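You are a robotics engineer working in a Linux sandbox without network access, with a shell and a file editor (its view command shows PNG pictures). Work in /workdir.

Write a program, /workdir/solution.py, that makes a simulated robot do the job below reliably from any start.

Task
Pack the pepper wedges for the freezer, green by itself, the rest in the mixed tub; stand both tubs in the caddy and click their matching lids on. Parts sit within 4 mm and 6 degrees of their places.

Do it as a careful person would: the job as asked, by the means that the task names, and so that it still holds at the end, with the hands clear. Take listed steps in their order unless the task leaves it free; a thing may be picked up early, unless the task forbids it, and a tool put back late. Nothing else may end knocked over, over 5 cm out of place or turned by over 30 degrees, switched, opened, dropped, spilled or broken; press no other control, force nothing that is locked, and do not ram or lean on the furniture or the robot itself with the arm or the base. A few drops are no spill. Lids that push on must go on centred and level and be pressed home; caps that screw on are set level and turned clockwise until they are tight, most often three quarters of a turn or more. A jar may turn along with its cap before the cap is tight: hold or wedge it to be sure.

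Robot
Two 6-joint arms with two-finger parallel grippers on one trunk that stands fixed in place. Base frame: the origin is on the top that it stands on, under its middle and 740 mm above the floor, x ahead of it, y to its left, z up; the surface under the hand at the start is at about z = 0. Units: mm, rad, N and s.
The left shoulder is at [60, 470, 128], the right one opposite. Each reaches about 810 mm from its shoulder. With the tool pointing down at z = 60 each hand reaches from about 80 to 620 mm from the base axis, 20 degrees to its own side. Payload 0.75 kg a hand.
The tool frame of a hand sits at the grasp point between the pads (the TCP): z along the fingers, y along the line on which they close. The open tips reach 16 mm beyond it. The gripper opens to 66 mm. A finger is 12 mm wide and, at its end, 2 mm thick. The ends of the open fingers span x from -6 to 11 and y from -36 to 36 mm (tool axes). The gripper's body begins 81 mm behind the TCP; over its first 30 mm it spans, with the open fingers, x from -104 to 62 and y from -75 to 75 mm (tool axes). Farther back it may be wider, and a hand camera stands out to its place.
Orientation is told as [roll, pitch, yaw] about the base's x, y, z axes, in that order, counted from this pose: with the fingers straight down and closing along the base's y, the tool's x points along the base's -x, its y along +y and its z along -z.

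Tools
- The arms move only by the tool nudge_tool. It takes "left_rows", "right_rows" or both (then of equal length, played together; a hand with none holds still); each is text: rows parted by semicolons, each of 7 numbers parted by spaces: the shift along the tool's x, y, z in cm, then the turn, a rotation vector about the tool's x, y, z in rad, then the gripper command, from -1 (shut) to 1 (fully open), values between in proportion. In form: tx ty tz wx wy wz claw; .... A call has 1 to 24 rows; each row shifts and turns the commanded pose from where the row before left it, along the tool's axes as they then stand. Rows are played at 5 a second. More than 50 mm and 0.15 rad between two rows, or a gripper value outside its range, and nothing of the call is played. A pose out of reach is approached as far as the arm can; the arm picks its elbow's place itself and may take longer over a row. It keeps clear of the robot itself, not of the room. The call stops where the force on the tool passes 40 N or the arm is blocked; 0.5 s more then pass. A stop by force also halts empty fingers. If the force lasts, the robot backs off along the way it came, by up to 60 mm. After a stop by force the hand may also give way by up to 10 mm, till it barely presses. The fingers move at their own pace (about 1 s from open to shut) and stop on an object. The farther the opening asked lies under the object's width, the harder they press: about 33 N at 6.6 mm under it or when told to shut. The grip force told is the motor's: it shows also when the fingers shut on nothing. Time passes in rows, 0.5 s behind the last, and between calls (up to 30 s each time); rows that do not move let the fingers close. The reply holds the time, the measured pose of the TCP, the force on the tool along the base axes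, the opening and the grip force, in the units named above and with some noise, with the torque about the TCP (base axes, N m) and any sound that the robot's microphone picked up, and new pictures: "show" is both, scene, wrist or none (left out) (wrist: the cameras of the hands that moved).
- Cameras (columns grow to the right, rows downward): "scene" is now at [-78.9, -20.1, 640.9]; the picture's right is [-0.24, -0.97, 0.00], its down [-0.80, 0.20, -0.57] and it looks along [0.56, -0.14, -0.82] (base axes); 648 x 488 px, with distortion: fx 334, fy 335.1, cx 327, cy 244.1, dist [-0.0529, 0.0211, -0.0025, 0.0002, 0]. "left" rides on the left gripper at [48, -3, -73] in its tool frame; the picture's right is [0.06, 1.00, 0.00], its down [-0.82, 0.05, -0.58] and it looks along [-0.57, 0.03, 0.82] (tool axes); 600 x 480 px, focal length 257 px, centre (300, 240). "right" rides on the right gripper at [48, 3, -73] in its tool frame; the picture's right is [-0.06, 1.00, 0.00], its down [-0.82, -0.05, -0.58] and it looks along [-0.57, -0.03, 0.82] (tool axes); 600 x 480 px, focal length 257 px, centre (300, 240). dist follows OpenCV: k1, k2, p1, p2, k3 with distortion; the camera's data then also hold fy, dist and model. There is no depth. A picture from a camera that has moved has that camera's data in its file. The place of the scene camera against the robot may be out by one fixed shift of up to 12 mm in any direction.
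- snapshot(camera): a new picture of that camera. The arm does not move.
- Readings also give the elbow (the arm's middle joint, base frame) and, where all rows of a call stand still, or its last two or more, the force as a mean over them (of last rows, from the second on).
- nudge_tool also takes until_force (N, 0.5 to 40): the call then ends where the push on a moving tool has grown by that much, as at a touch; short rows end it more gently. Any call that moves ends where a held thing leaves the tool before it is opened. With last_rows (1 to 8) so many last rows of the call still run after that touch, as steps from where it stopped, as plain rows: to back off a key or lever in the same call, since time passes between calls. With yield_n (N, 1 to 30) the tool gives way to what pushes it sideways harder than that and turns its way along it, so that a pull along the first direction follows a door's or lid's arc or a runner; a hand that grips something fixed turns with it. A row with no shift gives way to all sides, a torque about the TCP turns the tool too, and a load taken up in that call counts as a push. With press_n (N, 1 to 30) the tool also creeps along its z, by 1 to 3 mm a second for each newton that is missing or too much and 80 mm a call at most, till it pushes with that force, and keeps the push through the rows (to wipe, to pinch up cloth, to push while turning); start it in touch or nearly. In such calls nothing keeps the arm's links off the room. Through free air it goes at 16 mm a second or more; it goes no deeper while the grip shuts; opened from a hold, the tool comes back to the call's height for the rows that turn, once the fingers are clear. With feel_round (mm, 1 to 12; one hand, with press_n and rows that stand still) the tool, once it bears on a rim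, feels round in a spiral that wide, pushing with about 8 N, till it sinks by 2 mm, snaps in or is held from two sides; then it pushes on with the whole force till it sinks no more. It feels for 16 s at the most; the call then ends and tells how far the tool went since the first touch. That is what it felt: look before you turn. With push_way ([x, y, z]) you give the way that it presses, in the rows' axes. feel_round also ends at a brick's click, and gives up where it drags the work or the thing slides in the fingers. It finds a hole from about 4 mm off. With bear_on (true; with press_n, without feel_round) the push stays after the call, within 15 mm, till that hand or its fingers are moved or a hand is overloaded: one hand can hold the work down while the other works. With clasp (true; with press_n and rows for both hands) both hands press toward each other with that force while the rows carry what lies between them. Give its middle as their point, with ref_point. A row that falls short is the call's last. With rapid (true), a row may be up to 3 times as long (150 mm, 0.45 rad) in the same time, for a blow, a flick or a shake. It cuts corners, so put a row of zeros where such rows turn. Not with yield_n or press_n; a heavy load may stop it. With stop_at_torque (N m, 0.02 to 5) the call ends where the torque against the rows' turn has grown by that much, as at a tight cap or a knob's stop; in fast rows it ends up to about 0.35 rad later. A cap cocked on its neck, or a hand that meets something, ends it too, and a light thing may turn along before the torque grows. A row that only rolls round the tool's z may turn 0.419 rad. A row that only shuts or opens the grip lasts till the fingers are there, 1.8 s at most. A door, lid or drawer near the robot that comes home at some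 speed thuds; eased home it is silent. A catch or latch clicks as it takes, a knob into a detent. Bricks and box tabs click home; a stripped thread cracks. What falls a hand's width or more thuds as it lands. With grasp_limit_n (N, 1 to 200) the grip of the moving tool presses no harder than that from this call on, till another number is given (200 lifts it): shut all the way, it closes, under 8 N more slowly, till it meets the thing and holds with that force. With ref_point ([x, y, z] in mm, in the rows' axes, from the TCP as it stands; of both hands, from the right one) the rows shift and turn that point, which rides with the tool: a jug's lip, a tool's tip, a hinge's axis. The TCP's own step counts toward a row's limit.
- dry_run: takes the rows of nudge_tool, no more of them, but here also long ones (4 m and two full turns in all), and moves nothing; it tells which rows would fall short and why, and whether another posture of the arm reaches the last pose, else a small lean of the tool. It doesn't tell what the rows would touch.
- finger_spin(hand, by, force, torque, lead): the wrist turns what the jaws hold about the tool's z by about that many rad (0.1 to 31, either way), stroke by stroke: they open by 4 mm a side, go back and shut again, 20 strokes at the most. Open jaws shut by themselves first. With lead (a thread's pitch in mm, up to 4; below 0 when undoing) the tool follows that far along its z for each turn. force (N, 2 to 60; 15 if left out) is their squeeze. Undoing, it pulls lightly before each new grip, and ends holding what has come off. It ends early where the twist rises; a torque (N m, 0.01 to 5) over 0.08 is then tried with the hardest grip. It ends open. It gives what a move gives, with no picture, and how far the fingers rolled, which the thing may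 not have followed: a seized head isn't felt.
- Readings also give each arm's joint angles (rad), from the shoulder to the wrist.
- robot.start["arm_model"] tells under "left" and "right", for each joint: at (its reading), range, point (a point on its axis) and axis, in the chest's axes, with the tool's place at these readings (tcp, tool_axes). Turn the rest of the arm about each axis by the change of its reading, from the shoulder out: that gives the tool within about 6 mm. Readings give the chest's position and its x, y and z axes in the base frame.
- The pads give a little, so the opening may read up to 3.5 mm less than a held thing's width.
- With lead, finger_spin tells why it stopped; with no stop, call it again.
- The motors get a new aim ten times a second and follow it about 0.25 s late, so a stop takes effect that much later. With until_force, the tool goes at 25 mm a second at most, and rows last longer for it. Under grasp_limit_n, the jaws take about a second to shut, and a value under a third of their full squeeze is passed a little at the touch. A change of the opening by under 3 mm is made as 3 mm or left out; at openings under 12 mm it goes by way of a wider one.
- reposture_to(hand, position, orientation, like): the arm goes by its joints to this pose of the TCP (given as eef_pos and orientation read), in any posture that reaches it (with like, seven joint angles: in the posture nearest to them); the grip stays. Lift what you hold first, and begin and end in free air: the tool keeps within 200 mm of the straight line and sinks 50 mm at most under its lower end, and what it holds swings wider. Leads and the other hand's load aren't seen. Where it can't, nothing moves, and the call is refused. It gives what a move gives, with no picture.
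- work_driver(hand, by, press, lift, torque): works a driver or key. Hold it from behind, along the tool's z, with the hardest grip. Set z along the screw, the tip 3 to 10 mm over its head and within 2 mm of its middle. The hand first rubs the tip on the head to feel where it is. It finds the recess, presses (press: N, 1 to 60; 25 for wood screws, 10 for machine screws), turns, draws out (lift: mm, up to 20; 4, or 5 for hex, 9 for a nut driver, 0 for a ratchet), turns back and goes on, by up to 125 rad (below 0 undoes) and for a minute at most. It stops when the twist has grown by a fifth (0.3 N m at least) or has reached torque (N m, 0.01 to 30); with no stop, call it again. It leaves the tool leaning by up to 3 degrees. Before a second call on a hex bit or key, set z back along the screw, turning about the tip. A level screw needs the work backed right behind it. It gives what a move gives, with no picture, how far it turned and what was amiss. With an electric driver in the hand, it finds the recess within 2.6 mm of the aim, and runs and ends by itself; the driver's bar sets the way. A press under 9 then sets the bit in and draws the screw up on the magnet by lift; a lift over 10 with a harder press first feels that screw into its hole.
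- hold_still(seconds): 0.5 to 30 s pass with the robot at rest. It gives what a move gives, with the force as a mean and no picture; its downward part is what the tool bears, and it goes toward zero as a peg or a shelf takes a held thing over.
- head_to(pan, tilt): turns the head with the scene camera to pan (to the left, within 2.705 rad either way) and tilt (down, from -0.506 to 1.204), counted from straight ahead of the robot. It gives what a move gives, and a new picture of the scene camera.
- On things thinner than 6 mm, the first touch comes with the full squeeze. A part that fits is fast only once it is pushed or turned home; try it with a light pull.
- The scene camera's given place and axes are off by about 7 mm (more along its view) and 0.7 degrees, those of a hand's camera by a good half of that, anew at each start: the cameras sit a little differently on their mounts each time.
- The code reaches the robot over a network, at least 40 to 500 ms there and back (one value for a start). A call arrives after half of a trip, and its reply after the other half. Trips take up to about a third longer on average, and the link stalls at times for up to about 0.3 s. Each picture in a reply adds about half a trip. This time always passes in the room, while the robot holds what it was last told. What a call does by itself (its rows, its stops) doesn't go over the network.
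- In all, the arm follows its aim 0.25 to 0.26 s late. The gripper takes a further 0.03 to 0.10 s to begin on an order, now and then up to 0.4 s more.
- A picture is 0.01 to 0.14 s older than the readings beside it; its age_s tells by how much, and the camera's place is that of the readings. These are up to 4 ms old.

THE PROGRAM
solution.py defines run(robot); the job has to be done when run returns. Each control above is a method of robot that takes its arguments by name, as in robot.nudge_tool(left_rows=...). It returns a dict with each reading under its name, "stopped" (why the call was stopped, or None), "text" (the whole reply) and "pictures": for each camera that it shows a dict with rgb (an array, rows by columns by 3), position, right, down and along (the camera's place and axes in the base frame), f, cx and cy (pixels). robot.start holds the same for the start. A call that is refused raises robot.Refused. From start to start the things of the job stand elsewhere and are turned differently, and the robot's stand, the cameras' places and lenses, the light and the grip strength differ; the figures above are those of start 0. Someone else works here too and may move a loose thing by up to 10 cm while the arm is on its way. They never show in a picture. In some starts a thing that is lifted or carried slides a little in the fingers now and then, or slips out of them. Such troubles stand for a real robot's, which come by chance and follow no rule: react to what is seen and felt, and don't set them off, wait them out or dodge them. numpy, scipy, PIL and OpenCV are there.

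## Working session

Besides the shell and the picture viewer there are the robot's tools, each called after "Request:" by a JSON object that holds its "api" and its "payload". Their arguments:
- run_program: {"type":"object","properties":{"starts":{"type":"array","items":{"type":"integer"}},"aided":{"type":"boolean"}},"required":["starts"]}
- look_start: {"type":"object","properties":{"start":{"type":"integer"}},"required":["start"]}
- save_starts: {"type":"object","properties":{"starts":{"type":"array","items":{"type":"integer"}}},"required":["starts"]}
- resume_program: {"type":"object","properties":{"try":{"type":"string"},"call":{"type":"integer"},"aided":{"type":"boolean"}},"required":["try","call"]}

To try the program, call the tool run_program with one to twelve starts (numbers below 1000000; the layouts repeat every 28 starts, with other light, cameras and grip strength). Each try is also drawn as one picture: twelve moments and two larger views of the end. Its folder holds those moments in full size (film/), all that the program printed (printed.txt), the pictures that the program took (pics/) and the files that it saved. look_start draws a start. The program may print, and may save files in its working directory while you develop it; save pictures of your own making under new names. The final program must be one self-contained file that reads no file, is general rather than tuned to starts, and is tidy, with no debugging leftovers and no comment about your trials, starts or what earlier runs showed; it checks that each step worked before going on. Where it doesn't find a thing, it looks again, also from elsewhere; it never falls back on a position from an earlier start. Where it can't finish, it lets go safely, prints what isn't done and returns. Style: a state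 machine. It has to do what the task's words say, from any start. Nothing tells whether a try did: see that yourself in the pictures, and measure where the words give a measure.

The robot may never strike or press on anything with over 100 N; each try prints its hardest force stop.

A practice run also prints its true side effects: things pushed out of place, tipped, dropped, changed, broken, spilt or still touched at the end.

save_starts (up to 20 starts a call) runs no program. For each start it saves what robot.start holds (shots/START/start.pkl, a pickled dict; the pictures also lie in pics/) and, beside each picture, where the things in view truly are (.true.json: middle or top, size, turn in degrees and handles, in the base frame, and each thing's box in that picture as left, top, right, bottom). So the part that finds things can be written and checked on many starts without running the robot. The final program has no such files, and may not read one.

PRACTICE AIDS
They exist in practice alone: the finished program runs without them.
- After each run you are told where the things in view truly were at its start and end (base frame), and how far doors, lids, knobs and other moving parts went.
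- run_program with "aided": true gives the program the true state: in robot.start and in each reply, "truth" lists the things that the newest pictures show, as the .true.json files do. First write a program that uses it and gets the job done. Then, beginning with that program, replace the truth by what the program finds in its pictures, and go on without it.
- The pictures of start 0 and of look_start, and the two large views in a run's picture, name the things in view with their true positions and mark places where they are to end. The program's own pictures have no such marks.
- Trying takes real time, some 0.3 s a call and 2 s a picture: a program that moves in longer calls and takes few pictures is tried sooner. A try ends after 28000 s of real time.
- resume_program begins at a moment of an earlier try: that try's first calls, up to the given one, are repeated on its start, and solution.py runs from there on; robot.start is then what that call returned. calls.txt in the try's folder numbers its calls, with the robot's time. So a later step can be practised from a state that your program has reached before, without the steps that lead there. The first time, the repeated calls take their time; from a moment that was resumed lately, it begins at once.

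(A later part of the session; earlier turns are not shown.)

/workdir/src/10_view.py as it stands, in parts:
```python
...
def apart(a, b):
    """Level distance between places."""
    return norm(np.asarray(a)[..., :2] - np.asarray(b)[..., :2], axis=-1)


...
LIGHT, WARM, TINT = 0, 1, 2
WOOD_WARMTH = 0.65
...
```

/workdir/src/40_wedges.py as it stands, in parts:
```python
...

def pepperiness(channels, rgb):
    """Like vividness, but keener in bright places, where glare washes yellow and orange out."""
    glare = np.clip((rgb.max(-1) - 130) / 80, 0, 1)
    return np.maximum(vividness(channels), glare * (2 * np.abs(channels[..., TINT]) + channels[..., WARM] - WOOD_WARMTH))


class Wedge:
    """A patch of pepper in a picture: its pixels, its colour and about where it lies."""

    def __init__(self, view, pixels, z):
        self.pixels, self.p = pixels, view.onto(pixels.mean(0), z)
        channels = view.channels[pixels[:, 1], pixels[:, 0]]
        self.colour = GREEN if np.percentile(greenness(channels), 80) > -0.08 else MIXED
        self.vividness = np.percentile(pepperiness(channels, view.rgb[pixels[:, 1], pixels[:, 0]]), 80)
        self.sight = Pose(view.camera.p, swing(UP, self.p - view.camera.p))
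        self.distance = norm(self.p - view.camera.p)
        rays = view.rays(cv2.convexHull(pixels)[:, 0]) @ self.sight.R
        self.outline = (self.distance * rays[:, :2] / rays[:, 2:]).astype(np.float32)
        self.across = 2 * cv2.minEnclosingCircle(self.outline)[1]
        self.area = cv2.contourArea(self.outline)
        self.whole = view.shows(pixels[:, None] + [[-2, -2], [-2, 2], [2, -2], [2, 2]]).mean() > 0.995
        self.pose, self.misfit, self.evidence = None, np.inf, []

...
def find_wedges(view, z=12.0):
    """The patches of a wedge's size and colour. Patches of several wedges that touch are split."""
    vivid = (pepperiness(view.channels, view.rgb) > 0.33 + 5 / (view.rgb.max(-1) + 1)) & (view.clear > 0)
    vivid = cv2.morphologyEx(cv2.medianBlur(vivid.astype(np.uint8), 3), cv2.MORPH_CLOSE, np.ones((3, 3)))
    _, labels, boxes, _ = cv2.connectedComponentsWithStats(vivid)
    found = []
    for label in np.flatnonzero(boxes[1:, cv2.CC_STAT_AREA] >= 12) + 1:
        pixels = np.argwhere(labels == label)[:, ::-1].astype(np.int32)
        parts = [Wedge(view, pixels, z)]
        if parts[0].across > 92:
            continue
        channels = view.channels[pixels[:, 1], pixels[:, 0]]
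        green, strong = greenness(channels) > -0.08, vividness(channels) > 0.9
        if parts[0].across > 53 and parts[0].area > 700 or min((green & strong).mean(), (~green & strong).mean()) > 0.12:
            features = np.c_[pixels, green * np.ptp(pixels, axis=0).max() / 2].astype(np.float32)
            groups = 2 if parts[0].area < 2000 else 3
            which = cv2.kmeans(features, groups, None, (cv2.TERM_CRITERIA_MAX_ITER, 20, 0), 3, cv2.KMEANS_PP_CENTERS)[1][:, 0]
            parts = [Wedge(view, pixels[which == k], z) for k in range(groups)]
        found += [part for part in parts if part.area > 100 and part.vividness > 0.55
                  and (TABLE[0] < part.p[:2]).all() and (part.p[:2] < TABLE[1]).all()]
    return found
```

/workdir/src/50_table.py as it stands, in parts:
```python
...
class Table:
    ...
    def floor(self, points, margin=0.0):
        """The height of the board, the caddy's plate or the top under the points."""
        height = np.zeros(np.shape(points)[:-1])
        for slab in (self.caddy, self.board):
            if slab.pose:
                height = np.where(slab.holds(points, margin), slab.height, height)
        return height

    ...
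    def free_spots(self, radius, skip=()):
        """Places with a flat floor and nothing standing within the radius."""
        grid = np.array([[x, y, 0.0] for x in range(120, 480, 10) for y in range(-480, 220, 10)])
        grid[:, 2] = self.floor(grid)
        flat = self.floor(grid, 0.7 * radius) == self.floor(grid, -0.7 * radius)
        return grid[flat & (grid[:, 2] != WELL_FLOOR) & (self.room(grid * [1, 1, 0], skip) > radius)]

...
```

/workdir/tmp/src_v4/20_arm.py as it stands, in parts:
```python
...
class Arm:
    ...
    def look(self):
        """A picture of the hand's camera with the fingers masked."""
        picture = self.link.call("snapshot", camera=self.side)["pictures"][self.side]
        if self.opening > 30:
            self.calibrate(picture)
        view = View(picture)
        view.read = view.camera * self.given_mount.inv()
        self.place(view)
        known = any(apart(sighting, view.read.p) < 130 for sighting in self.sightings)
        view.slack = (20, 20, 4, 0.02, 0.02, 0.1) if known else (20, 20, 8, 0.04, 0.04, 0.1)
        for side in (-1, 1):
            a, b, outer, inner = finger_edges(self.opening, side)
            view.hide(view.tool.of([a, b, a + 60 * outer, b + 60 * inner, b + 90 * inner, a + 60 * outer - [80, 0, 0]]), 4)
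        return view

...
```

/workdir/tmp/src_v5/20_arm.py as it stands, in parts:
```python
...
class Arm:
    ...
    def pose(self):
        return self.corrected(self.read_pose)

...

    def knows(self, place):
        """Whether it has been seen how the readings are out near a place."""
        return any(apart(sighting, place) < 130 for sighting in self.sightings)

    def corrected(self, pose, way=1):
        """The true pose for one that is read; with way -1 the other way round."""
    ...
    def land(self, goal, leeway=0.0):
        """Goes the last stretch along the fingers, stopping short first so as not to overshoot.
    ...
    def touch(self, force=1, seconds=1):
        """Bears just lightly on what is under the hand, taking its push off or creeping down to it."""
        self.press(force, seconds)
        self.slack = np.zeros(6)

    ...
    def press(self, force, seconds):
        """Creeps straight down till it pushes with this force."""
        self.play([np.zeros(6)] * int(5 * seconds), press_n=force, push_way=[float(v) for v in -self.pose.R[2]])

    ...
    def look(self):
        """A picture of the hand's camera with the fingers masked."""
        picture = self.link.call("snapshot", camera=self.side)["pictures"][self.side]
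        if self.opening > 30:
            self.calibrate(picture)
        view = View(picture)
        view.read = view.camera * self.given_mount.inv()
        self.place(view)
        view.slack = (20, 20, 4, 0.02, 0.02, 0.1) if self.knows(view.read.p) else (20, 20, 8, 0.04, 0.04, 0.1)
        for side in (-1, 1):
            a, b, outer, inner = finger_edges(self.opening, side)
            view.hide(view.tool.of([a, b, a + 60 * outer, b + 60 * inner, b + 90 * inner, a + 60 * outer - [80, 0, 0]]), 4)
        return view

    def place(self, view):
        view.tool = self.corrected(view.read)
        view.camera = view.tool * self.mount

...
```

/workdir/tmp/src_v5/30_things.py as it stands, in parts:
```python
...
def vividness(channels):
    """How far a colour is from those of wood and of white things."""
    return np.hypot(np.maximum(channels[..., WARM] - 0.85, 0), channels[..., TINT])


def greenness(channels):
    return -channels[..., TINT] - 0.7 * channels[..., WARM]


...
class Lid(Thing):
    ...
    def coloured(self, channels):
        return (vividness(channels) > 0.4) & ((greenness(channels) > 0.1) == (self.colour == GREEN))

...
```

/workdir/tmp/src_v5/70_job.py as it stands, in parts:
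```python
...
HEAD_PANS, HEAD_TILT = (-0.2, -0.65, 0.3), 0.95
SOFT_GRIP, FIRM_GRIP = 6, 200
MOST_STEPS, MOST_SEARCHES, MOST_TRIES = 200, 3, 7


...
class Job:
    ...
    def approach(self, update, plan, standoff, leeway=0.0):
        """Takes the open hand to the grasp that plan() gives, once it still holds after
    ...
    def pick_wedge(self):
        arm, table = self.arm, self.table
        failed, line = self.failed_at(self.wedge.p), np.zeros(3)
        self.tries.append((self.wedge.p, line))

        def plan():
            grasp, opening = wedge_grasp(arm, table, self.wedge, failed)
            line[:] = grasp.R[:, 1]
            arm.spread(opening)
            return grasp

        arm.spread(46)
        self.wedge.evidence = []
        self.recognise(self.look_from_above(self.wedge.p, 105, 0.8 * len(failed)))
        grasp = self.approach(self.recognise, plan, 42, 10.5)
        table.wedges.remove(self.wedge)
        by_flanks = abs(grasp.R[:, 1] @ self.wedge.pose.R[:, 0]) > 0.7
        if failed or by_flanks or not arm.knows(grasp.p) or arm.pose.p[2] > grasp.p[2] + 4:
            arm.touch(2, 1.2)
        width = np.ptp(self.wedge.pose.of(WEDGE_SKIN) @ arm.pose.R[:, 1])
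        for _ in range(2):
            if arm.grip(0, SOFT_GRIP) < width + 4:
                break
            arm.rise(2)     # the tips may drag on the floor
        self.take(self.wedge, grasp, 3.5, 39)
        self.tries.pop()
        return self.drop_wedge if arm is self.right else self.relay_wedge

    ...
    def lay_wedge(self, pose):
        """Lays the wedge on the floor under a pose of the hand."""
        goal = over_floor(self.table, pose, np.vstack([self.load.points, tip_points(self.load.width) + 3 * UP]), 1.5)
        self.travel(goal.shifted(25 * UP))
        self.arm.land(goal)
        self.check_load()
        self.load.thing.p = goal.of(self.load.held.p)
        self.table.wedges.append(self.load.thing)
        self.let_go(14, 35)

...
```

View /workdir/tmp/a.png

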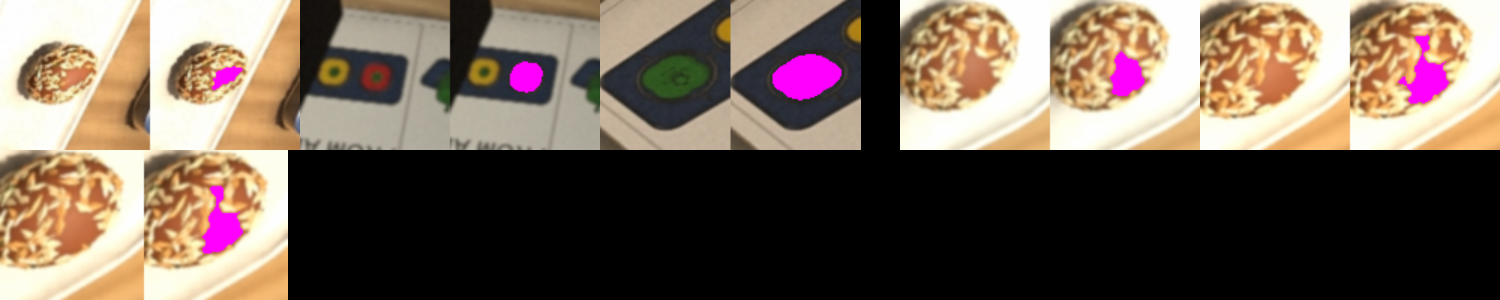

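```bash
cd /workdir; python3 - <<'E'
def sub(path,old,new):
    s=open(path).read(); assert s.count(old)==1,(path,old,s.count(old)); open(path,'w').write(s.replace(old,new))
V,A,T,W,B,G,J=['src/'+n for n in('10_view.py','20_arm.py','30_things.py','40_wedges.py','50_table.py','60_grasps.py','70_job.py')]
s=open(W).read(); a=s.index("def pepperiness"); b=s.index("class Wedge:"); open(W,'w').write(s[:a]+s[b:])
sub(T,'''def greenness(channels):''','''def gaudiness(channels):
    """Like vividness, but keener where the red is bright, as glare washes yellow and orange out."""
    glare = np.clip((channels @ [1, 0.47, 0.2] - 4.9) / 0.46, 0, 1)
    return np.maximum(vividness(channels), glare * (2 * np.abs(channels[..., TINT]) + channels[..., WARM] - WOOD_WARMTH))


def greenness(channels):''')
sub(T,"return (vividness(channels) > 0.4) & ((greenness","return (gaudiness(channels) > 0.4) & ((greenness")
sub(W,"self.vividness = np.percentile(pepperiness(channels, view.rgb[pixels[:, 1], pixels[:, 0]]), 80)","self.gaudiness = np.percentile(gaudiness(channels), 80)")
sub(W,"pepperiness(view.channels, view.rgb)","gaudiness(view.channels)")
sub(W,"part.area > 100 and part.vividness > 0.55","part.gaudiness > 0.55 and part.area * min(part.gaudiness, 2) > 220")
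# always touch down on a wedge's floor; lay a wedge wherever it lands
sub(J,'''        by_flanks = abs(grasp.R[:, 1] @ self.wedge.pose.R[:, 0]) > 0.7
        if failed or by_flanks or not arm.knows(grasp.p) or arm.pose.p[2] > grasp.p[2] + 4:
            arm.touch(2, 1.2)
''','''        arm.press(2, 1.2)       # the floor is felt more surely than seen
''')
sub(J,"self.approach(self.recognise, plan, 42, 10.5)","self.approach(self.recognise, plan, 42, WEDGE_LEEWAY)")
sub(J,"        self.arm.land(goal)\n","        self.arm.land(goal, WEDGE_LEEWAY)\n")
sub(J,"SOFT_GRIP, FIRM_GRIP = 6, 200\n","SOFT_GRIP, FIRM_GRIP = 6, 200\nWEDGE_LEEWAY = 10.5     # a fingertip may come down on the board's edge\n")
sub(A,'''    def knows(self, place):
        """Whether it has been seen how the readings are out near a place."""
        return any(apart(sighting, place) < 130 for sighting in self.sightings)

''','')
sub(A,'''        view.slack = (20, 20, 4, 0.02, 0.02, 0.1) if self.knows(view.read.p) else''','''        known = any(apart(sighting, view.read.p) < 130 for sighting in self.sightings)
        view.slack = (20, 20, 4, 0.02, 0.02, 0.1) if known else''')
sub(B,'''        flat = self.floor(grid, 0.7 * radius) == self.floor(grid, -0.7 * radius)
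''','''        flat = self.floor(grid, 20 + 0.4 * radius) == self.floor(grid, -20 - 0.4 * radius)
''')
E
python3 dev/t_wedges.py | grep -v "None None"; grep -n "def take" -A12 src/70_job.py
```

```text
('run hand', 'green') 272 miss 1 [401. 617. 708. 809.] [0.46 0.84 6.71]
('run hand', 'orange') 95 miss 0 [598. 702. 796. 848.] [0.45 0.64 1.22]
('run hand', 'red') 95 miss 1 [556. 639. 755. 833.] [0.42 0.57 0.69]
('run hand', 'yellow') 103 miss 0 [540. 657. 750. 797.] [0.47 0.62 0.73]
('run scene', 'green') 59 miss 4 [293. 451. 551. 708.] None
('run scene', 'orange') 20 miss 0 [501. 529. 589. 673.] None
('run scene', 'red') 20 miss 0 [658. 666. 719. 768.] None
('run scene', 'yellow') 19 miss 0 [349. 378. 699. 849.] None
('start hand', 'green') 94 miss 3 [581. 590. 690. 764.] [0.48 0.96 1.22]
('start hand', 'orange') 50 miss 0 [435. 696. 760. 830.] [0.39 0.66 1.16]
('start hand', 'red') 10 miss 0 [678. 685. 781. 807.] [0.4  0.81 0.99]
('start hand', 'yellow') 34 miss 0 [563. 593. 680. 736.] [0.51 0.83 1.12]
('start scene', 'green') 185 miss 7 [336. 450. 573. 661.] None
('start scene', 'orange') 68 miss 0 [392. 469. 594. 672.] None
('start scene', 'red') 68 miss 0 [609. 640. 698. 810.] None
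('start scene', 'yellow') 62 miss 1 [224. 394. 613. 804.] None
shots/3/pics/000_scene.png green [286.0, 115.0, 23.0]
shots/5/pics/000_scene.png yellow [465.0, 83.0, 18.0]
shots/6/pics/000_scene.png green [325.0, 144.0, 23.0]
shots/6/pics/000_scene.png green [401.0, 68.0, 23.0]
shots/21/pics/000_scene.png green [474.0, 90.0, 23.0]
shots/1011/pics/000_scene.png green [286.0, 115.0, 23.0]
shots/1014/pics/000_left.png green [325.0, 144.0, 23.0]
shots/1016/pics/000_scene.png green [340.0, 150.0, 23.0]
shots/1029/pics/000_scene.png green [474.0, 90.0, 23.0]
shots/1039/pics/000_left.png green [286.0, 115.0, 23.0]
shots/1042/pics/000_left.png green [325.0, 144.0, 23.0]
runs/019_start3/pics/004_scene.png green [286.0, 115.0, 23.0]
runs/020_start6/pics/004_scene.png green [325.0, 144.0, 23.0]
runs/020_start6/pics/004_scene.png green [401.0, 68.0, 23.0]
runs/020_start6/pics/058_left.png green [325.0, 144.0, 23.0]
runs/022_start21/pics/004_scene.png green [474.0, 90.0, 23.0]
runs/022_start21/pics/127_right.png red [225.0, 39.0, 15.0]
155:    def take(self, thing, grasp, least, most):
156-        """Lifts a thing clear, if the fingers have shut on it at a likely width."""
157-        self.surveyed = False
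158-        if not least < self.arm.opening < most:
159-            raise Setback(f"the fingers have shut at {self.arm.opening:.0f} mm")
160-        hand = Pose(vec(grasp.p[:2], self.arm.pose.p[2]), grasp.R)
161-        self.load = Load(thing, hand.inv() * thing.pose, self.arm.opening)
162-        self.arm.rise(30, 12)
163-        self.check_load()
164-
165-    def check_load(self):
166-        if self.arm.opening < self.load.width / 3:
167-            raise Setback("the load has slipped out")
```

```bash
cd /workdir; wc -l src/*; cat build.sh; cat src/00_head.py src/10_view.py src/20_arm.py
```

```text
   10 src/00_head.py
  263 src/10_view.py
  311 src/20_arm.py
  323 src/30_things.py
   83 src/40_wedges.py
  130 src/50_table.py
  118 src/60_grasps.py
  590 src/70_job.py
 1828 total
#!/bin/bash
# build.sh [extra files]: solution.py = src parts (+ extras)
cd /workdir; cat src/[0-9]*.py "$@" > solution.py; python3 -m py_compile solution.py
"""Packs pepper wedges into two tubs by colour, stands the tubs in their caddy and clicks the lids on."""
import copy
import itertools

import cv2
import numpy as np
from numpy.linalg import norm
from scipy.optimize import least_squares
from scipy.spatial.transform import Rotation

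# ----------------------------------------------------------------------------- geometry

UP = np.array([0.0, 0.0, 1.0])


def vec(*parts):
    return np.hstack(parts).astype(float)


def unit(v):
    return v / np.maximum(norm(v, axis=-1, keepdims=True), 1e-9)


def turn(rotvec):
    return cv2.Rodrigues(np.asarray(rotvec, float))[0]


def turn_of(matrix):
    return Rotation.from_matrix(matrix).as_rotvec()


def about_z(angle):
    return turn([0, 0, angle])


def heading(angle):
    return np.array([np.cos(angle), np.sin(angle), 0.0])


def bearing(v):
    return np.arctan2(v[1], v[0])


def wrap(angle, period=2 * np.pi):
    return (angle + period / 2) % period - period / 2


def apart(a, b):
    """Level distance between places."""
    return norm(np.asarray(a)[..., :2] - np.asarray(b)[..., :2], axis=-1)


def swing(a, b):
    """The shortest rotation that takes direction a to direction b."""
    axis = np.cross(unit(a), unit(b))
    return turn(unit(axis) * np.arctan2(norm(axis), unit(a) @ unit(b)))


class Pose:
    """A place p and axes R (as columns)."""

    def __init__(self, p, R=None):
        self.p = np.array(p, float)
        self.R = np.eye(3) if R is None else np.array(R, float)

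    def __mul__(self, other):
        return Pose(self.p + self.R @ other.p, self.R @ other.R)

    def inv(self):
        return Pose(-self.R.T @ self.p, self.R.T)

    def of(self, points):
        return np.asarray(points, float) @ self.R.T + self.p

    def shifted(self, by):
        return Pose(self.p + by, self.R)

    def spun(self, angle):
        """Turned about its own z."""
        return Pose(self.p, self.R @ about_z(angle))

    def upright(self, height):
        """Set upright about the point at this height on its z."""
        return Pose(self.of(height * UP) - height * UP, about_z(self.yaw))

    @property
    def yaw(self):
        return bearing(self.R[:, 0])

    @property
    def lean(self):
        return np.arccos(np.clip(abs(self.R[2, 2]), 0, 1))


def standing(xy, z=0.0, yaw=0.0):
    return Pose([xy[0], xy[1], z], about_z(yaw))


# ----------------------------------------------------------------------------- pictures

LIGHT, WARM, TINT = 0, 1, 2
WOOD_WARMTH = 0.65
WOOD_SAMPLES = np.array([[x, y, 0.0] for x in range(100, 450, 12) for y in range(-600, 350, 12)])


class View:
    """A picture with its camera. Its channels are the logarithms of brightness, of warmth (wood
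    against white things) and of tint (red against green), so that shadows do not change a colour.
    The light's and the camera's colour cast are taken out, going by the wooden top."""

    def __init__(self, picture, camera=None):
        axes = np.array([picture["right"], picture["down"], picture["along"]], float).T
        self.camera = camera or Pose(picture["position"], turn(turn_of(axes)))
        self.focal = vec(picture["f"], picture.get("fy", picture["f"]))
        self.centre = vec(picture["cx"], picture["cy"]) - 0.5
        self.dist = np.array(picture.get("dist", np.zeros(5)), float)
        self.rgb = cv2.GaussianBlur(np.asarray(picture["rgb"], np.float32), (0, 0), 0.7)
        r, g, b = np.moveaxis(np.log(self.rgb + 6), -1, 0)
        self.channels = np.dstack([(r + g + b) / 3, r - b, r - 1.7 * g + 0.7 * b])
        self.clear = np.ones(self.rgb.shape[:2], np.float32)
        self.read = self.tool = None                # of a hand's camera: the hand's pose as read, and corrected
        self.slack = 20, 20, 4, 0.01, 0.01, 0.1     # how far a thing that stands level may seem out of place
        pixels = self.project(WOOD_SAMPLES)
        top = self.sample(self.channels, pixels)[self.shows(pixels)]
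        wood = top[(top[:, LIGHT] > 4) & (np.abs(top[:, WARM] - WOOD_WARMTH) < 0.33) & (np.abs(top[:, TINT]) < 0.15)]
        if len(wood) > 40:
            self.channels[..., 1:] -= np.median(wood[:, 1:], 0) - [WOOD_WARMTH, 0]

    def project(self, points):
        c = (np.asarray(points, float) - self.camera.p) @ self.camera.R
        x, y = np.moveaxis(np.clip(c[..., :2] / np.maximum(c[..., 2:], 1.0), -2.2, 2.2), -1, 0)
        k1, k2, p1, p2, k3 = self.dist
        r2 = np.minimum(x * x + y * y, 2.5)
        gain = 1 + r2 * (k1 + r2 * (k2 + r2 * k3))
        u = x * gain + 2 * p1 * x * y + p2 * (r2 + 2 * x * x)
        v = y * gain + 2 * p2 * x * y + p1 * (r2 + 2 * y * y)
        return np.stack([u, v], -1) * self.focal + self.centre

    def rays(self, pixels):
        flat = (np.asarray(pixels, float).reshape(-1, 1, 2) - self.centre) / self.focal
        xy = cv2.undistortPoints(flat, np.eye(3), self.dist)[:, 0]
        return (np.c_[xy, np.ones(len(xy))] @ self.camera.R.T).reshape(np.shape(pixels)[:-1] + (3,))

    def onto(self, pixels, z):
        """Where the pixels' rays meet the level plane at height z."""
        rays = self.rays(pixels)
        return self.camera.p + rays * (z - self.camera.p[2]) / np.minimum(rays[..., 2:], -1e-3)

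    @staticmethod
    def sample(image, pixels):
        grid = np.asarray(pixels, np.float32).reshape(-1, np.shape(pixels)[-2], 2)
        got = cv2.remap(image, grid, None, cv2.INTER_LINEAR, borderMode=cv2.BORDER_REPLICATE)
        return got.reshape(np.shape(pixels)[:-1] + image.shape[2:])

    def cover(self, points, margin=0):
        """A mask of the pixels within the outline of the points."""
        mask = np.zeros(self.clear.shape, np.uint8)
        hull = cv2.convexHull(np.round(self.project(points) * 4).astype(np.int32))
        cv2.fillConvexPoly(mask, hull, 1, shift=2)
        return cv2.dilate(mask, np.ones((2 * margin + 1,) * 2, np.uint8)) > 0

    def hide(self, points, margin=0):
        self.clear[self.cover(points, margin)] = 0

    def shows(self, pixels):
        """Which pixels lie in the picture and are not hidden."""
        size = np.array(self.clear.shape[::-1])
        inside = ((pixels > 1) & (pixels < size - 2)).all(-1)
        return inside & (self.sample(self.clear, pixels) > 0.99)


# ----------------------------------------------------------------------------- fitting outlines

def marks(at, along, out, channel, contrast, stripe=False):
    """Rows that tell where a thing shows an edge: its point, direction and outward side, and by
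    about how much a channel rises outward. A stripe stands out from at - out to at + out."""
    rows = np.zeros((len(at), 12))
    rows[:, :3], rows[:, 3:6], rows[:, 6:9] = at, along, out
    rows[:, 9:] = channel, contrast, stripe
    return rows


def circle(count):
    angle = (np.arange(count) + 0.5) * 2 * np.pi / count
    radial = np.c_[np.cos(angle), np.sin(angle), np.zeros(count)]
    return radial, np.cross(UP, radial)


def responses(view, pose, rows, reach):
    """How well each mark matches the picture at each half-pixel shift across it."""
    at, out = pose.of(rows[:, :3]), rows[:, 6:9] @ pose.R.T
    pixels = view.project(at)
    along = unit(view.project(at + 0.5 * rows[:, 3:6] @ pose.R.T) - pixels)
    across = np.c_[along[:, 1], -along[:, 0]]
    width = ((view.project(at + out) - pixels) * across).sum(1)
    across *= np.where(width < 0, -1, 1)[:, None]
    shifts = np.arange(-reach, reach + 0.01, 0.5)
    index = np.arange(len(rows)), slice(None), rows[:, 9].astype(int)

    def level(offset):
        line = pixels[:, None] + (shifts + offset[:, None])[..., None] * across[:, None]
        return sum(view.sample(view.channels, line + k * along[:, None])[index] for k in (-1.5, 0, 1.5)) / 3

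    stripe = rows[:, 11] > 0
    edge = np.where(stripe, np.maximum(np.abs(width), 1.0), 0)
    rise = level(edge + 1.1) - level(edge - 1.1)
    if stripe.any():
        fall = level(-edge - 1.1) - level(-edge + 1.1)
        both = -(rise + fall) / 2 / rows[:, 10:11]
        weaker = np.minimum(-rise / rows[:, 10:11], -fall / rows[:, 10:11])
        match = np.where(stripe[:, None], (both + weaker) / 2, rise / rows[:, 10:11])
    else:
        match = rise / rows[:, 10:11]
    room = (edge + 3)[:, None] * across
    shown = view.shows(pixels - room) & view.shows(pixels + room)
    return pixels, across, shifts, match, shown


def find_edges(view, pose, rows, reach):
    """The picture's nearest good edge for each mark: its pixel, its normal and a weight."""
    pixels, across, shifts, match, shown = responses(view, pose, rows, reach)
    peak = np.zeros_like(match, bool)
    peak[:, 1:-1] = (match[:, 1:-1] >= match[:, :-2]) & (match[:, 1:-1] > match[:, 2:])
    merit = np.where(peak, np.tanh(0.7 * match) * (1 - 0.4 * (shifts / reach) ** 2), -1)
    best = np.clip(merit.argmax(1), 1, len(shifts) - 2)
    i = np.arange(len(rows))
    a, b, c = match[i, best - 1], match[i, best], match[i, best + 1]
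    shift = shifts[best] + 0.5 * np.clip((c - a) / np.maximum(4 * b - 2 * a - 2 * c, 1e-6), -0.5, 0.5)
    weight = np.where(shown & peak[i, best] & (b > 0.3), np.minimum(b, 1), 0)
    return pixels + shift[:, None] * across, across, weight, shown


class Fit:
    """A thing's pose as found in a picture, the share of its marks in view, the share of those that
    matched, and the standard errors of its place and of its turn."""

    def __init__(self, pose, shown, matched, errors):
        self.pose, self.shown, self.matched, self.errors = pose, shown, matched, errors

    @property
    def merit(self):
        return self.matched * np.sqrt(self.shown)


def fit_outline(view, shape, guess, slack, reaches=(8, 6, 4, 3, 2, 2)):
    """Moves a shape from the guess till its marks lie on the picture's edges. slack holds how far the
    guess may be out along x, y, z (mm) and about them (rad). shape(eye) gives the marks seen from eye."""
    state, slack = np.zeros(6), np.maximum(np.array(slack, float), 1e-5)

    def posed(s):
        return Pose(guess.p + s[:3], turn(s[3:]) @ guess.R)

    steps = np.diag([0.1, 0.1, 0.1, 1e-3, 1e-3, 1e-3])
    for reach in reaches:
        rows = shape(posed(state).inv().of(view.camera.p))
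        if reach > 5 and (rows[:, 9] != LIGHT).sum() > len(rows) / 6:
            rows = rows[rows[:, 9] != LIGHT]        # from afar, shading misleads
        edges, across, weight, shown = find_edges(view, posed(state), rows, reach)

        def misses(s):
            return ((view.project(posed(s).of(rows[:, :3])) - edges) * across).sum(1)

        miss = misses(state)
        slope = np.array([(misses(state + step) - miss) / step.max() for step in steps]).T
        change = np.zeros(6)
        for scale in (0.5, 0.35, 0.25, 0.25):
            trust = weight / (1 + ((miss + slope @ change) / (scale * reach)) ** 2) ** 2
            normal = slope.T @ (slope * trust[:, None]) + np.diag(slack ** -2.0)
            change = -np.linalg.solve(normal, slope.T @ (trust * miss) + state / slack ** 2)
        state = state + change
    matched = (weight * (np.abs(miss + slope @ change) < 1.0)).sum() / max(shown.sum(), 1)
    return Fit(posed(state), shown.mean(), matched, np.sqrt(np.diag(np.linalg.inv(normal))))


# ----------------------------------------------------------------------------- arms

DOWN = np.diag([-1.0, 1.0, -1.0])
TIP = 16.0          # from the TCP to the fingertips
PAD = 3.0           # the pads' middle along the tool's x
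FULL_OPENING = 66.0
WRIST = 200.0       # from the TCP back to the wrist
SPAN = 585.0        # from the shoulder to the wrist, with the elbow still a little bent
NEAREST = 140.0     # from the base joint's axis to the wrist
MOST_LEAN = 0.85
INWARD_LIMIT = 1.31     # how far the base joint turns toward the trunk
# By how much friction makes each joint trail and its load makes it sag: rad, and rad for each mm of reach.
DEAD_BAND, DEAD_BAND_RISE = vec(3.5, 8.0, 8.5, 3.5, 5.0, 4.5) / 1e3, vec(0, 28, 0, 0, 0, 0) / 1e6
SAG_RISE = vec(0, -45, 0, 0, 0, 0) / 1e6


class Setback(Exception):
    """A step did not work."""


def hand_axes(yaw, lean=(0, 0, 0)):
    """Fingers down and leaned by a rotation vector; then turned till the hand's camera looks along yaw."""
    return about_z(yaw) @ turn(lean) @ DOWN


def yaw_and_lean(axes):
    lean = swing(-UP, axes[:, 2])
    yaw = bearing((lean.T @ axes @ DOWN)[:, 0])
    return yaw, about_z(-yaw) @ turn_of(lean)


def finger_edges(opening, side):
    """A finger's two tip corners, and the ways from them along its outer and inner edge."""
    y = side * (opening / 2 + 0.2)
    return vec(8.2, y, TIP), vec(-2.1, y, TIP), vec(0.19, side * 0.47, -1), vec(-0.345, side * 0.09, -1)


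def finger_marks(opening):
    rows, end, flank = [], np.linspace(0.2, 0.8, 6)[:, None], np.linspace(3, 22, 10)[:, None]
    for side in (-1, 1):
        a, b, outer, inner = finger_edges(opening, side)
        rows += [marks(a + (b - a) * end, b - a, [0, -side, 0], LIGHT, 0.6),
                 marks(a + outer * flank, outer, [1, 0, 0.5], LIGHT, 0.6),
                 marks(b + inner * flank, inner, [0, -side, 0], LIGHT, 0.6)]
    return np.vstack(rows)


class Link:
    """The robot and its latest readings."""

    def __init__(self, robot):
        self.robot, self.now, self.clicked = robot, robot.start, False

    def call(self, name, **arguments):
        reply = getattr(self.robot, name)(**arguments)
        if "left_eef_pos" in reply:
            self.now = reply
        self.clicked |= any(word in str(reply.get("heard")) for word in ("snap", "click"))
        return reply


class Arm:
    """One arm with its gripper and camera. Its poses are corrected for the tilt and the height by
    which the readings are seen to be out, and its moves lead each joint by that joint's dead band."""

    def __init__(self, link, side):
        self.link, self.side = link, side
        start, self.used = link.now, [0, 1, 3, 4, 5, 6]
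        model, chest = start["arm_model"][side], vec(start["chest position"])
        self.zero = vec(model["at"])[self.used]
        self.points = np.array(model["point"])[self.used] + chest
        self.axes = unit(np.array(model["axis"])[self.used])
        self.rest = Pose(model["tcp"] + chest, turn(turn_of(np.array(model["tool_axes"]).T)))
        self.shoulder = self.points[1]
        self.slack, self.claw, self.sightings = np.zeros(6), 1.0, []
        self.given_mount = self.read_pose.inv() * View(start["pictures"][side]).camera
        self.mount, self.mount_merit = self.given_mount, 0.0
        self.calibrate(start["pictures"][side])

    def reading(self, name):
        return self.link.now[f"{self.side}_{name}"]

    @property
    def read_pose(self):
        return Pose(self.reading("eef_pos"), Rotation.from_euler("xyz", self.reading("orientation")).as_matrix() @ DOWN)

    @property
    def pose(self):
        return self.corrected(self.read_pose)

    @property
    def opening(self):
        return self.reading("gripper_width")

    def corrected(self, pose, way=1):
        """The true pose for one that is read; with way -1 the other way round."""
        if not self.sightings:
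            return pose
        table = np.array(self.sightings)
        weights = table[:, 2] / (apart(table, pose.p) ** 2 + 80 ** 2) ** 2
        *tilt, rise = way * weights @ table[:, 3:] / weights.sum()
        return Pose(pose.p + rise * UP, turn(about_z(self.outward(pose.p)) @ tilt) @ pose.R)

    def forward(self, joints):
        """The tool's pose at these joint angles, and its Jacobian."""
        chain, axes, points = Pose([0, 0, 0]), [], []
        for axis, point, angle in zip(self.axes, self.points, joints - self.zero):
            axes.append(chain.R @ axis)
            points.append(chain.of(point))
            spin = turn(axis * angle)
            chain = chain * Pose(point - spin @ point, spin)
        pose = chain * self.rest
        return pose, np.vstack([np.cross(axes, pose.p - np.array(points)).T, np.array(axes).T])

    def inverse(self, goal, joints):
        for _ in range(30):
            pose, jacobian = self.forward(joints)
            miss = vec(goal.p - pose.p, turn_of(goal.R @ pose.R.T))
            if np.abs(miss).max() < 1e-4:
                break
            step = np.linalg.lstsq(jacobian, miss, rcond=None)[0]
            joints = joints + step / max(1, np.abs(step).max() / 0.2)
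        return joints

    def joints(self):
        return self.inverse(self.read_pose, vec(self.reading("joint angles"))[self.used])

    def outward(self, p):
        return bearing(p - self.shoulder)

    def twist(self, pose):
        """About how far the last joint is from the middle of its range."""
        return wrap(yaw_and_lean(pose.R)[0] - self.outward(pose.p - WRIST * pose.R[:, 2]))

    def overtwisted(self, pose):
        """Close to the arm's own base the hand has less room to turn."""
        return abs(self.twist(pose)) > (1.7 if apart(pose.of([0, 0, -WRIST]), self.shoulder) < 240 else 2.8)

    def excess(self, pose, margin=0.0):
        """The level shift by which the wrist lies outside the room that it can get to, less a margin."""
        wrist = self.corrected(pose, -1).of([0, 0, -WRIST]) - self.shoulder
        inward = -np.sign(self.shoulder[1])
        fence = heading(inward * (INWARD_LIMIT + np.pi / 2))
        allowed = (wrist - max(wrist @ fence + margin / 3, 0) * fence) * [1, 1, 0]
        farthest = np.sqrt(max((SPAN - margin) ** 2 - wrist[2] ** 2, 0))
        return wrist * [1, 1, 0] - unit(allowed) * np.clip(norm(allowed), NEAREST, farthest)

    def within_reach(self, pose, margin=20.0):
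        """The pose, leaned about its TCP as far as the arm needs to get there."""
        for _ in range(12):
            excess = self.excess(pose, margin)
            if norm(excess) < 0.05 or pose.lean > 0.9:
                break
            pose = Pose(pose.p, swing(pose.R[:, 2], WRIST * pose.R[:, 2] + excess) @ pose.R)
        return pose

    def strain(self, pose):
        """A cost for how awkward a pose is for the arm."""
        return 0.12 * self.twist(pose) ** 2 + 50 * self.overtwisted(pose) + (norm(self.excess(pose, 20)) / 9) ** 2

    def detour(self, pose):
        """A cost for turning the hand from where it is to a pose."""
        return min(abs(self.twist(pose) - self.twist(self.pose)) + norm(yaw_and_lean(pose.R)[1] - yaw_and_lean(self.pose.R)[1]), 0.3) / 0.5

    def between(self, begin, end, shares):
        """Poses at these shares of a straight line, the last joint keeping within its range."""
        (yaw, lean), (last_yaw, last_lean) = yaw_and_lean(begin.R), yaw_and_lean(end.R)
        untwist = self.twist(end) - self.twist(begin)
        sweep = wrap(last_yaw - yaw - untwist) + untwist
        return [Pose(begin.p + (end.p - begin.p) * s, hand_axes(yaw + sweep * s, lean + (last_lean - lean) * s)) for s in shares]

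    def line(self, begin, end, pace):
        """One pose for each row from begin to end, setting off and arriving gently."""
        angle = 2 * norm(turn_of(begin.R.T @ self.between(begin, end, [0.5])[0].R))
        count = int(np.ceil(max(norm(end.p - begin.p) / pace, angle / 0.12, 1)))
        shares = np.r_[0.3, np.arange(1, count), count - 0.3, count] / count if count > 1 else [1.0]
        return [self.within_reach(pose, -2) for pose in self.between(begin, end, shares)]

    def play(self, rows, **options):
        for first in range(0, len(rows), 24):
            text = "; ".join(" ".join(f"{v:.4f}" for v in vec(row, self.claw)) for row in rows[first:first + 24])
            reply = self.link.call("nudge_tool", **{f"{self.side}_rows": text}, **options)
            if reply["stopped"]:
                break
        return reply

    def lag(self, pose, slack):
        """By how much the joints trail their command at a pose. slack, from -1 to 1, is each one's place in its dead band."""
        reach = apart(pose.of([0, 0, -WRIST / 2]), self.shoulder)
        return slack * (DEAD_BAND + DEAD_BAND_RISE * reach) + SAG_RISE * reach

    def follow(self, goals, pace=40.0):
        """One pass along straight lines through the goals, at pace mm a row."""
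        if goals[-1].lean > MOST_LEAN or self.within_reach(goals[-1], -2).lean > MOST_LEAN:
            raise Setback(f"a place is out of the {self.side} hand's reach")
        joints, slack, rows, path = self.joints(), self.slack, [], [self.pose]
        for goal in goals:
            if goal is goals[-1] or norm(goal.p - path[-1].p) > 4 or norm(goal.R - path[-1].R) > 0.1:
                path += self.line(path[-1], goal, pace)
        told = self.forward(joints + self.lag(path[0], slack))[0]
        for pose in path[1:]:
            ahead = self.inverse(self.corrected(pose, -1), joints)
            slack = slack + np.minimum(np.abs(ahead - joints) / 0.003, 1) * (np.sign(ahead - joints) - slack)
            aim = self.forward(ahead + self.lag(pose, slack))[0]
            if norm(aim.p - pose.p) > 70:
                raise Setback(f"the {self.side} arm has no way to a place")
            joints, step, told = ahead, told.inv() * aim, aim
            spin = turn_of(step.R)
            parts = int(np.ceil(max(norm(step.p) / 49, norm(spin) / 0.148, 1e-6)))
            rows += [vec(turn(-spin * k / parts) @ step.p / 10, spin) / parts for k in range(parts)]
        reply = self.play(rows + [np.zeros(6)] * (2 if len(rows) < 3 else 1))
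        if reply["stopped"]:
            self.slack = np.zeros(6)
            raise Setback(f"the {self.side} hand {reply['stopped']}")
        band = self.lag(path[-1], 1) - self.lag(path[-1], 0)
        self.slack = np.clip(slack + 0.7 * (joints - self.joints()) / band, -1.4, 1.4)

    def miss(self, goal):
        """How far the tool is from a goal, a degree counting as 1.5 mm and the way along the fingers as a third."""
        return max(norm(goal.inv().of(self.pose.p) * [1, 1, 1 / 3]), 86 * norm(turn_of(self.pose.R @ goal.R.T)))

    def settle(self, goal, within, pace=20.0):
        """Moves till the tool is this close to a goal. It does not turn back for having come a little too far."""
        for _ in range(5):
            beyond = np.clip(goal.inv().of(self.pose.p)[2], 0, 3 * within - 1)
            if self.miss(goal) > within:
                self.follow([goal * Pose([0, 0, beyond])], pace)
        if self.miss(goal) > within + 6:
            raise Setback(f"the {self.side} hand does not get to its place")

    def lower(self, goal):
        """Comes down on a goal in steps, so that no joint has to turn back, centring as it goes."""
        for height in (14, 9, 5, 2, 0, 0, 0):
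            if height < 2 or self.pose.p[2] > goal.p[2] + height + 2:
                self.follow([goal.shifted(height * UP)], 8)
            if self.pose.p[2] < goal.p[2] + 3 and apart(self.pose.p, goal.p) < 0.8:
                break

    def land(self, goal, leeway=0.0):
        """Goes the last stretch along the fingers, stopping short first so as not to overshoot.
        It may meet something by so much leeway before the goal."""
        for short in (4, 0):
            off = goal.inv().of(self.pose.p)
            if off[2] < -short - 1.5 or norm(off[:2]) > 2:
                self.follow([goal * Pose([0, 0, max(off[2], -short)])], 8 + short)
            if goal.inv().of(self.pose.p)[2] < -max(short + 6.5, leeway):
                raise Setback(f"the {self.side} hand has come down on something")

    def touch(self, force=1, seconds=1):
        """Bears just lightly on what is under the hand, taking its push off or creeping down to it."""
        self.press(force, seconds)
        self.slack = np.zeros(6)

    def rise(self, by, pace=20.0):
        self.follow([self.pose.shifted(by * UP)], pace)

    def spread(self, opening):
        """Sets the opening that the fingers take during the next move."""
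        self.claw = 2 * min(opening, FULL_OPENING) / FULL_OPENING - 1

    def grip(self, opening, limit=None):
        self.spread(opening)
        self.play([np.zeros(6)] * 2, **({"grasp_limit_n": limit} if limit else {}))
        return self.opening

    def press(self, force, seconds):
        """Creeps straight down till it pushes with this force."""
        self.play([np.zeros(6)] * int(5 * seconds), press_n=force, push_way=[float(v) for v in -self.pose.R[2]])

    def calibrate(self, picture):
        """Finds from the fingers in a picture how the camera truly sits on the hand."""
        if self.mount_merit > 0.9:
            return
        view, rows = View(picture, self.given_mount), finger_marks(self.opening)
        for x, y in ((0, 0), (-5, -4), (-5, 4), (5, -4), (5, 4), (0, 7), (0, -7)):
            fit = fit_outline(view, lambda eye: rows, Pose([x, y, 0]), [4, 4, 4, 0.005, 0.005, 0.005], (12, 8, 5, 3, 2))
            if fit.merit > max(self.mount_merit, 0.6):
                self.mount, self.mount_merit = fit.pose.inv() * self.given_mount, fit.merit

    def look(self):
        """A picture of the hand's camera with the fingers masked."""
        picture = self.link.call("snapshot", camera=self.side)["pictures"][self.side]
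        if self.opening > 30:
            self.calibrate(picture)
        view = View(picture)
        view.read = view.camera * self.given_mount.inv()
        self.place(view)
        known = any(apart(sighting, view.read.p) < 130 for sighting in self.sightings)
        view.slack = (20, 20, 4, 0.02, 0.02, 0.1) if known else (20, 20, 8, 0.04, 0.04, 0.1)
        for side in (-1, 1):
            a, b, outer, inner = finger_edges(self.opening, side)
            view.hide(view.tool.of([a, b, a + 60 * outer, b + 60 * inner, b + 90 * inner, a + 60 * outer - [80, 0, 0]]), 4)
        return view

    def place(self, view):
        view.tool = self.corrected(view.read)
        view.camera = view.tool * self.mount

    def level(self, view, fit):
        """Learns from a thing that stands on the top how the readings are out here.
        Corrects the view by that, and gives the thing's pose in it."""
        from_tool = view.tool.inv() * fit.pose
        seen = view.read * from_tool
        upright = swing(seen.R[:, 2], UP)
        rise = -(view.read.p + upright @ (seen.p - view.read.p))[2]
        if abs(rise) < 14 and norm(turn_of(upright)) < 0.16:
            trust = 1 / (fit.errors[3:5] @ fit.errors[3:5] + 0.005 ** 2)
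            self.sightings.append(vec(view.read.p[:2], trust, about_z(-self.outward(view.read.p)) @ turn_of(upright), rise))
            self.place(view)
        return view.tool * from_tool
```

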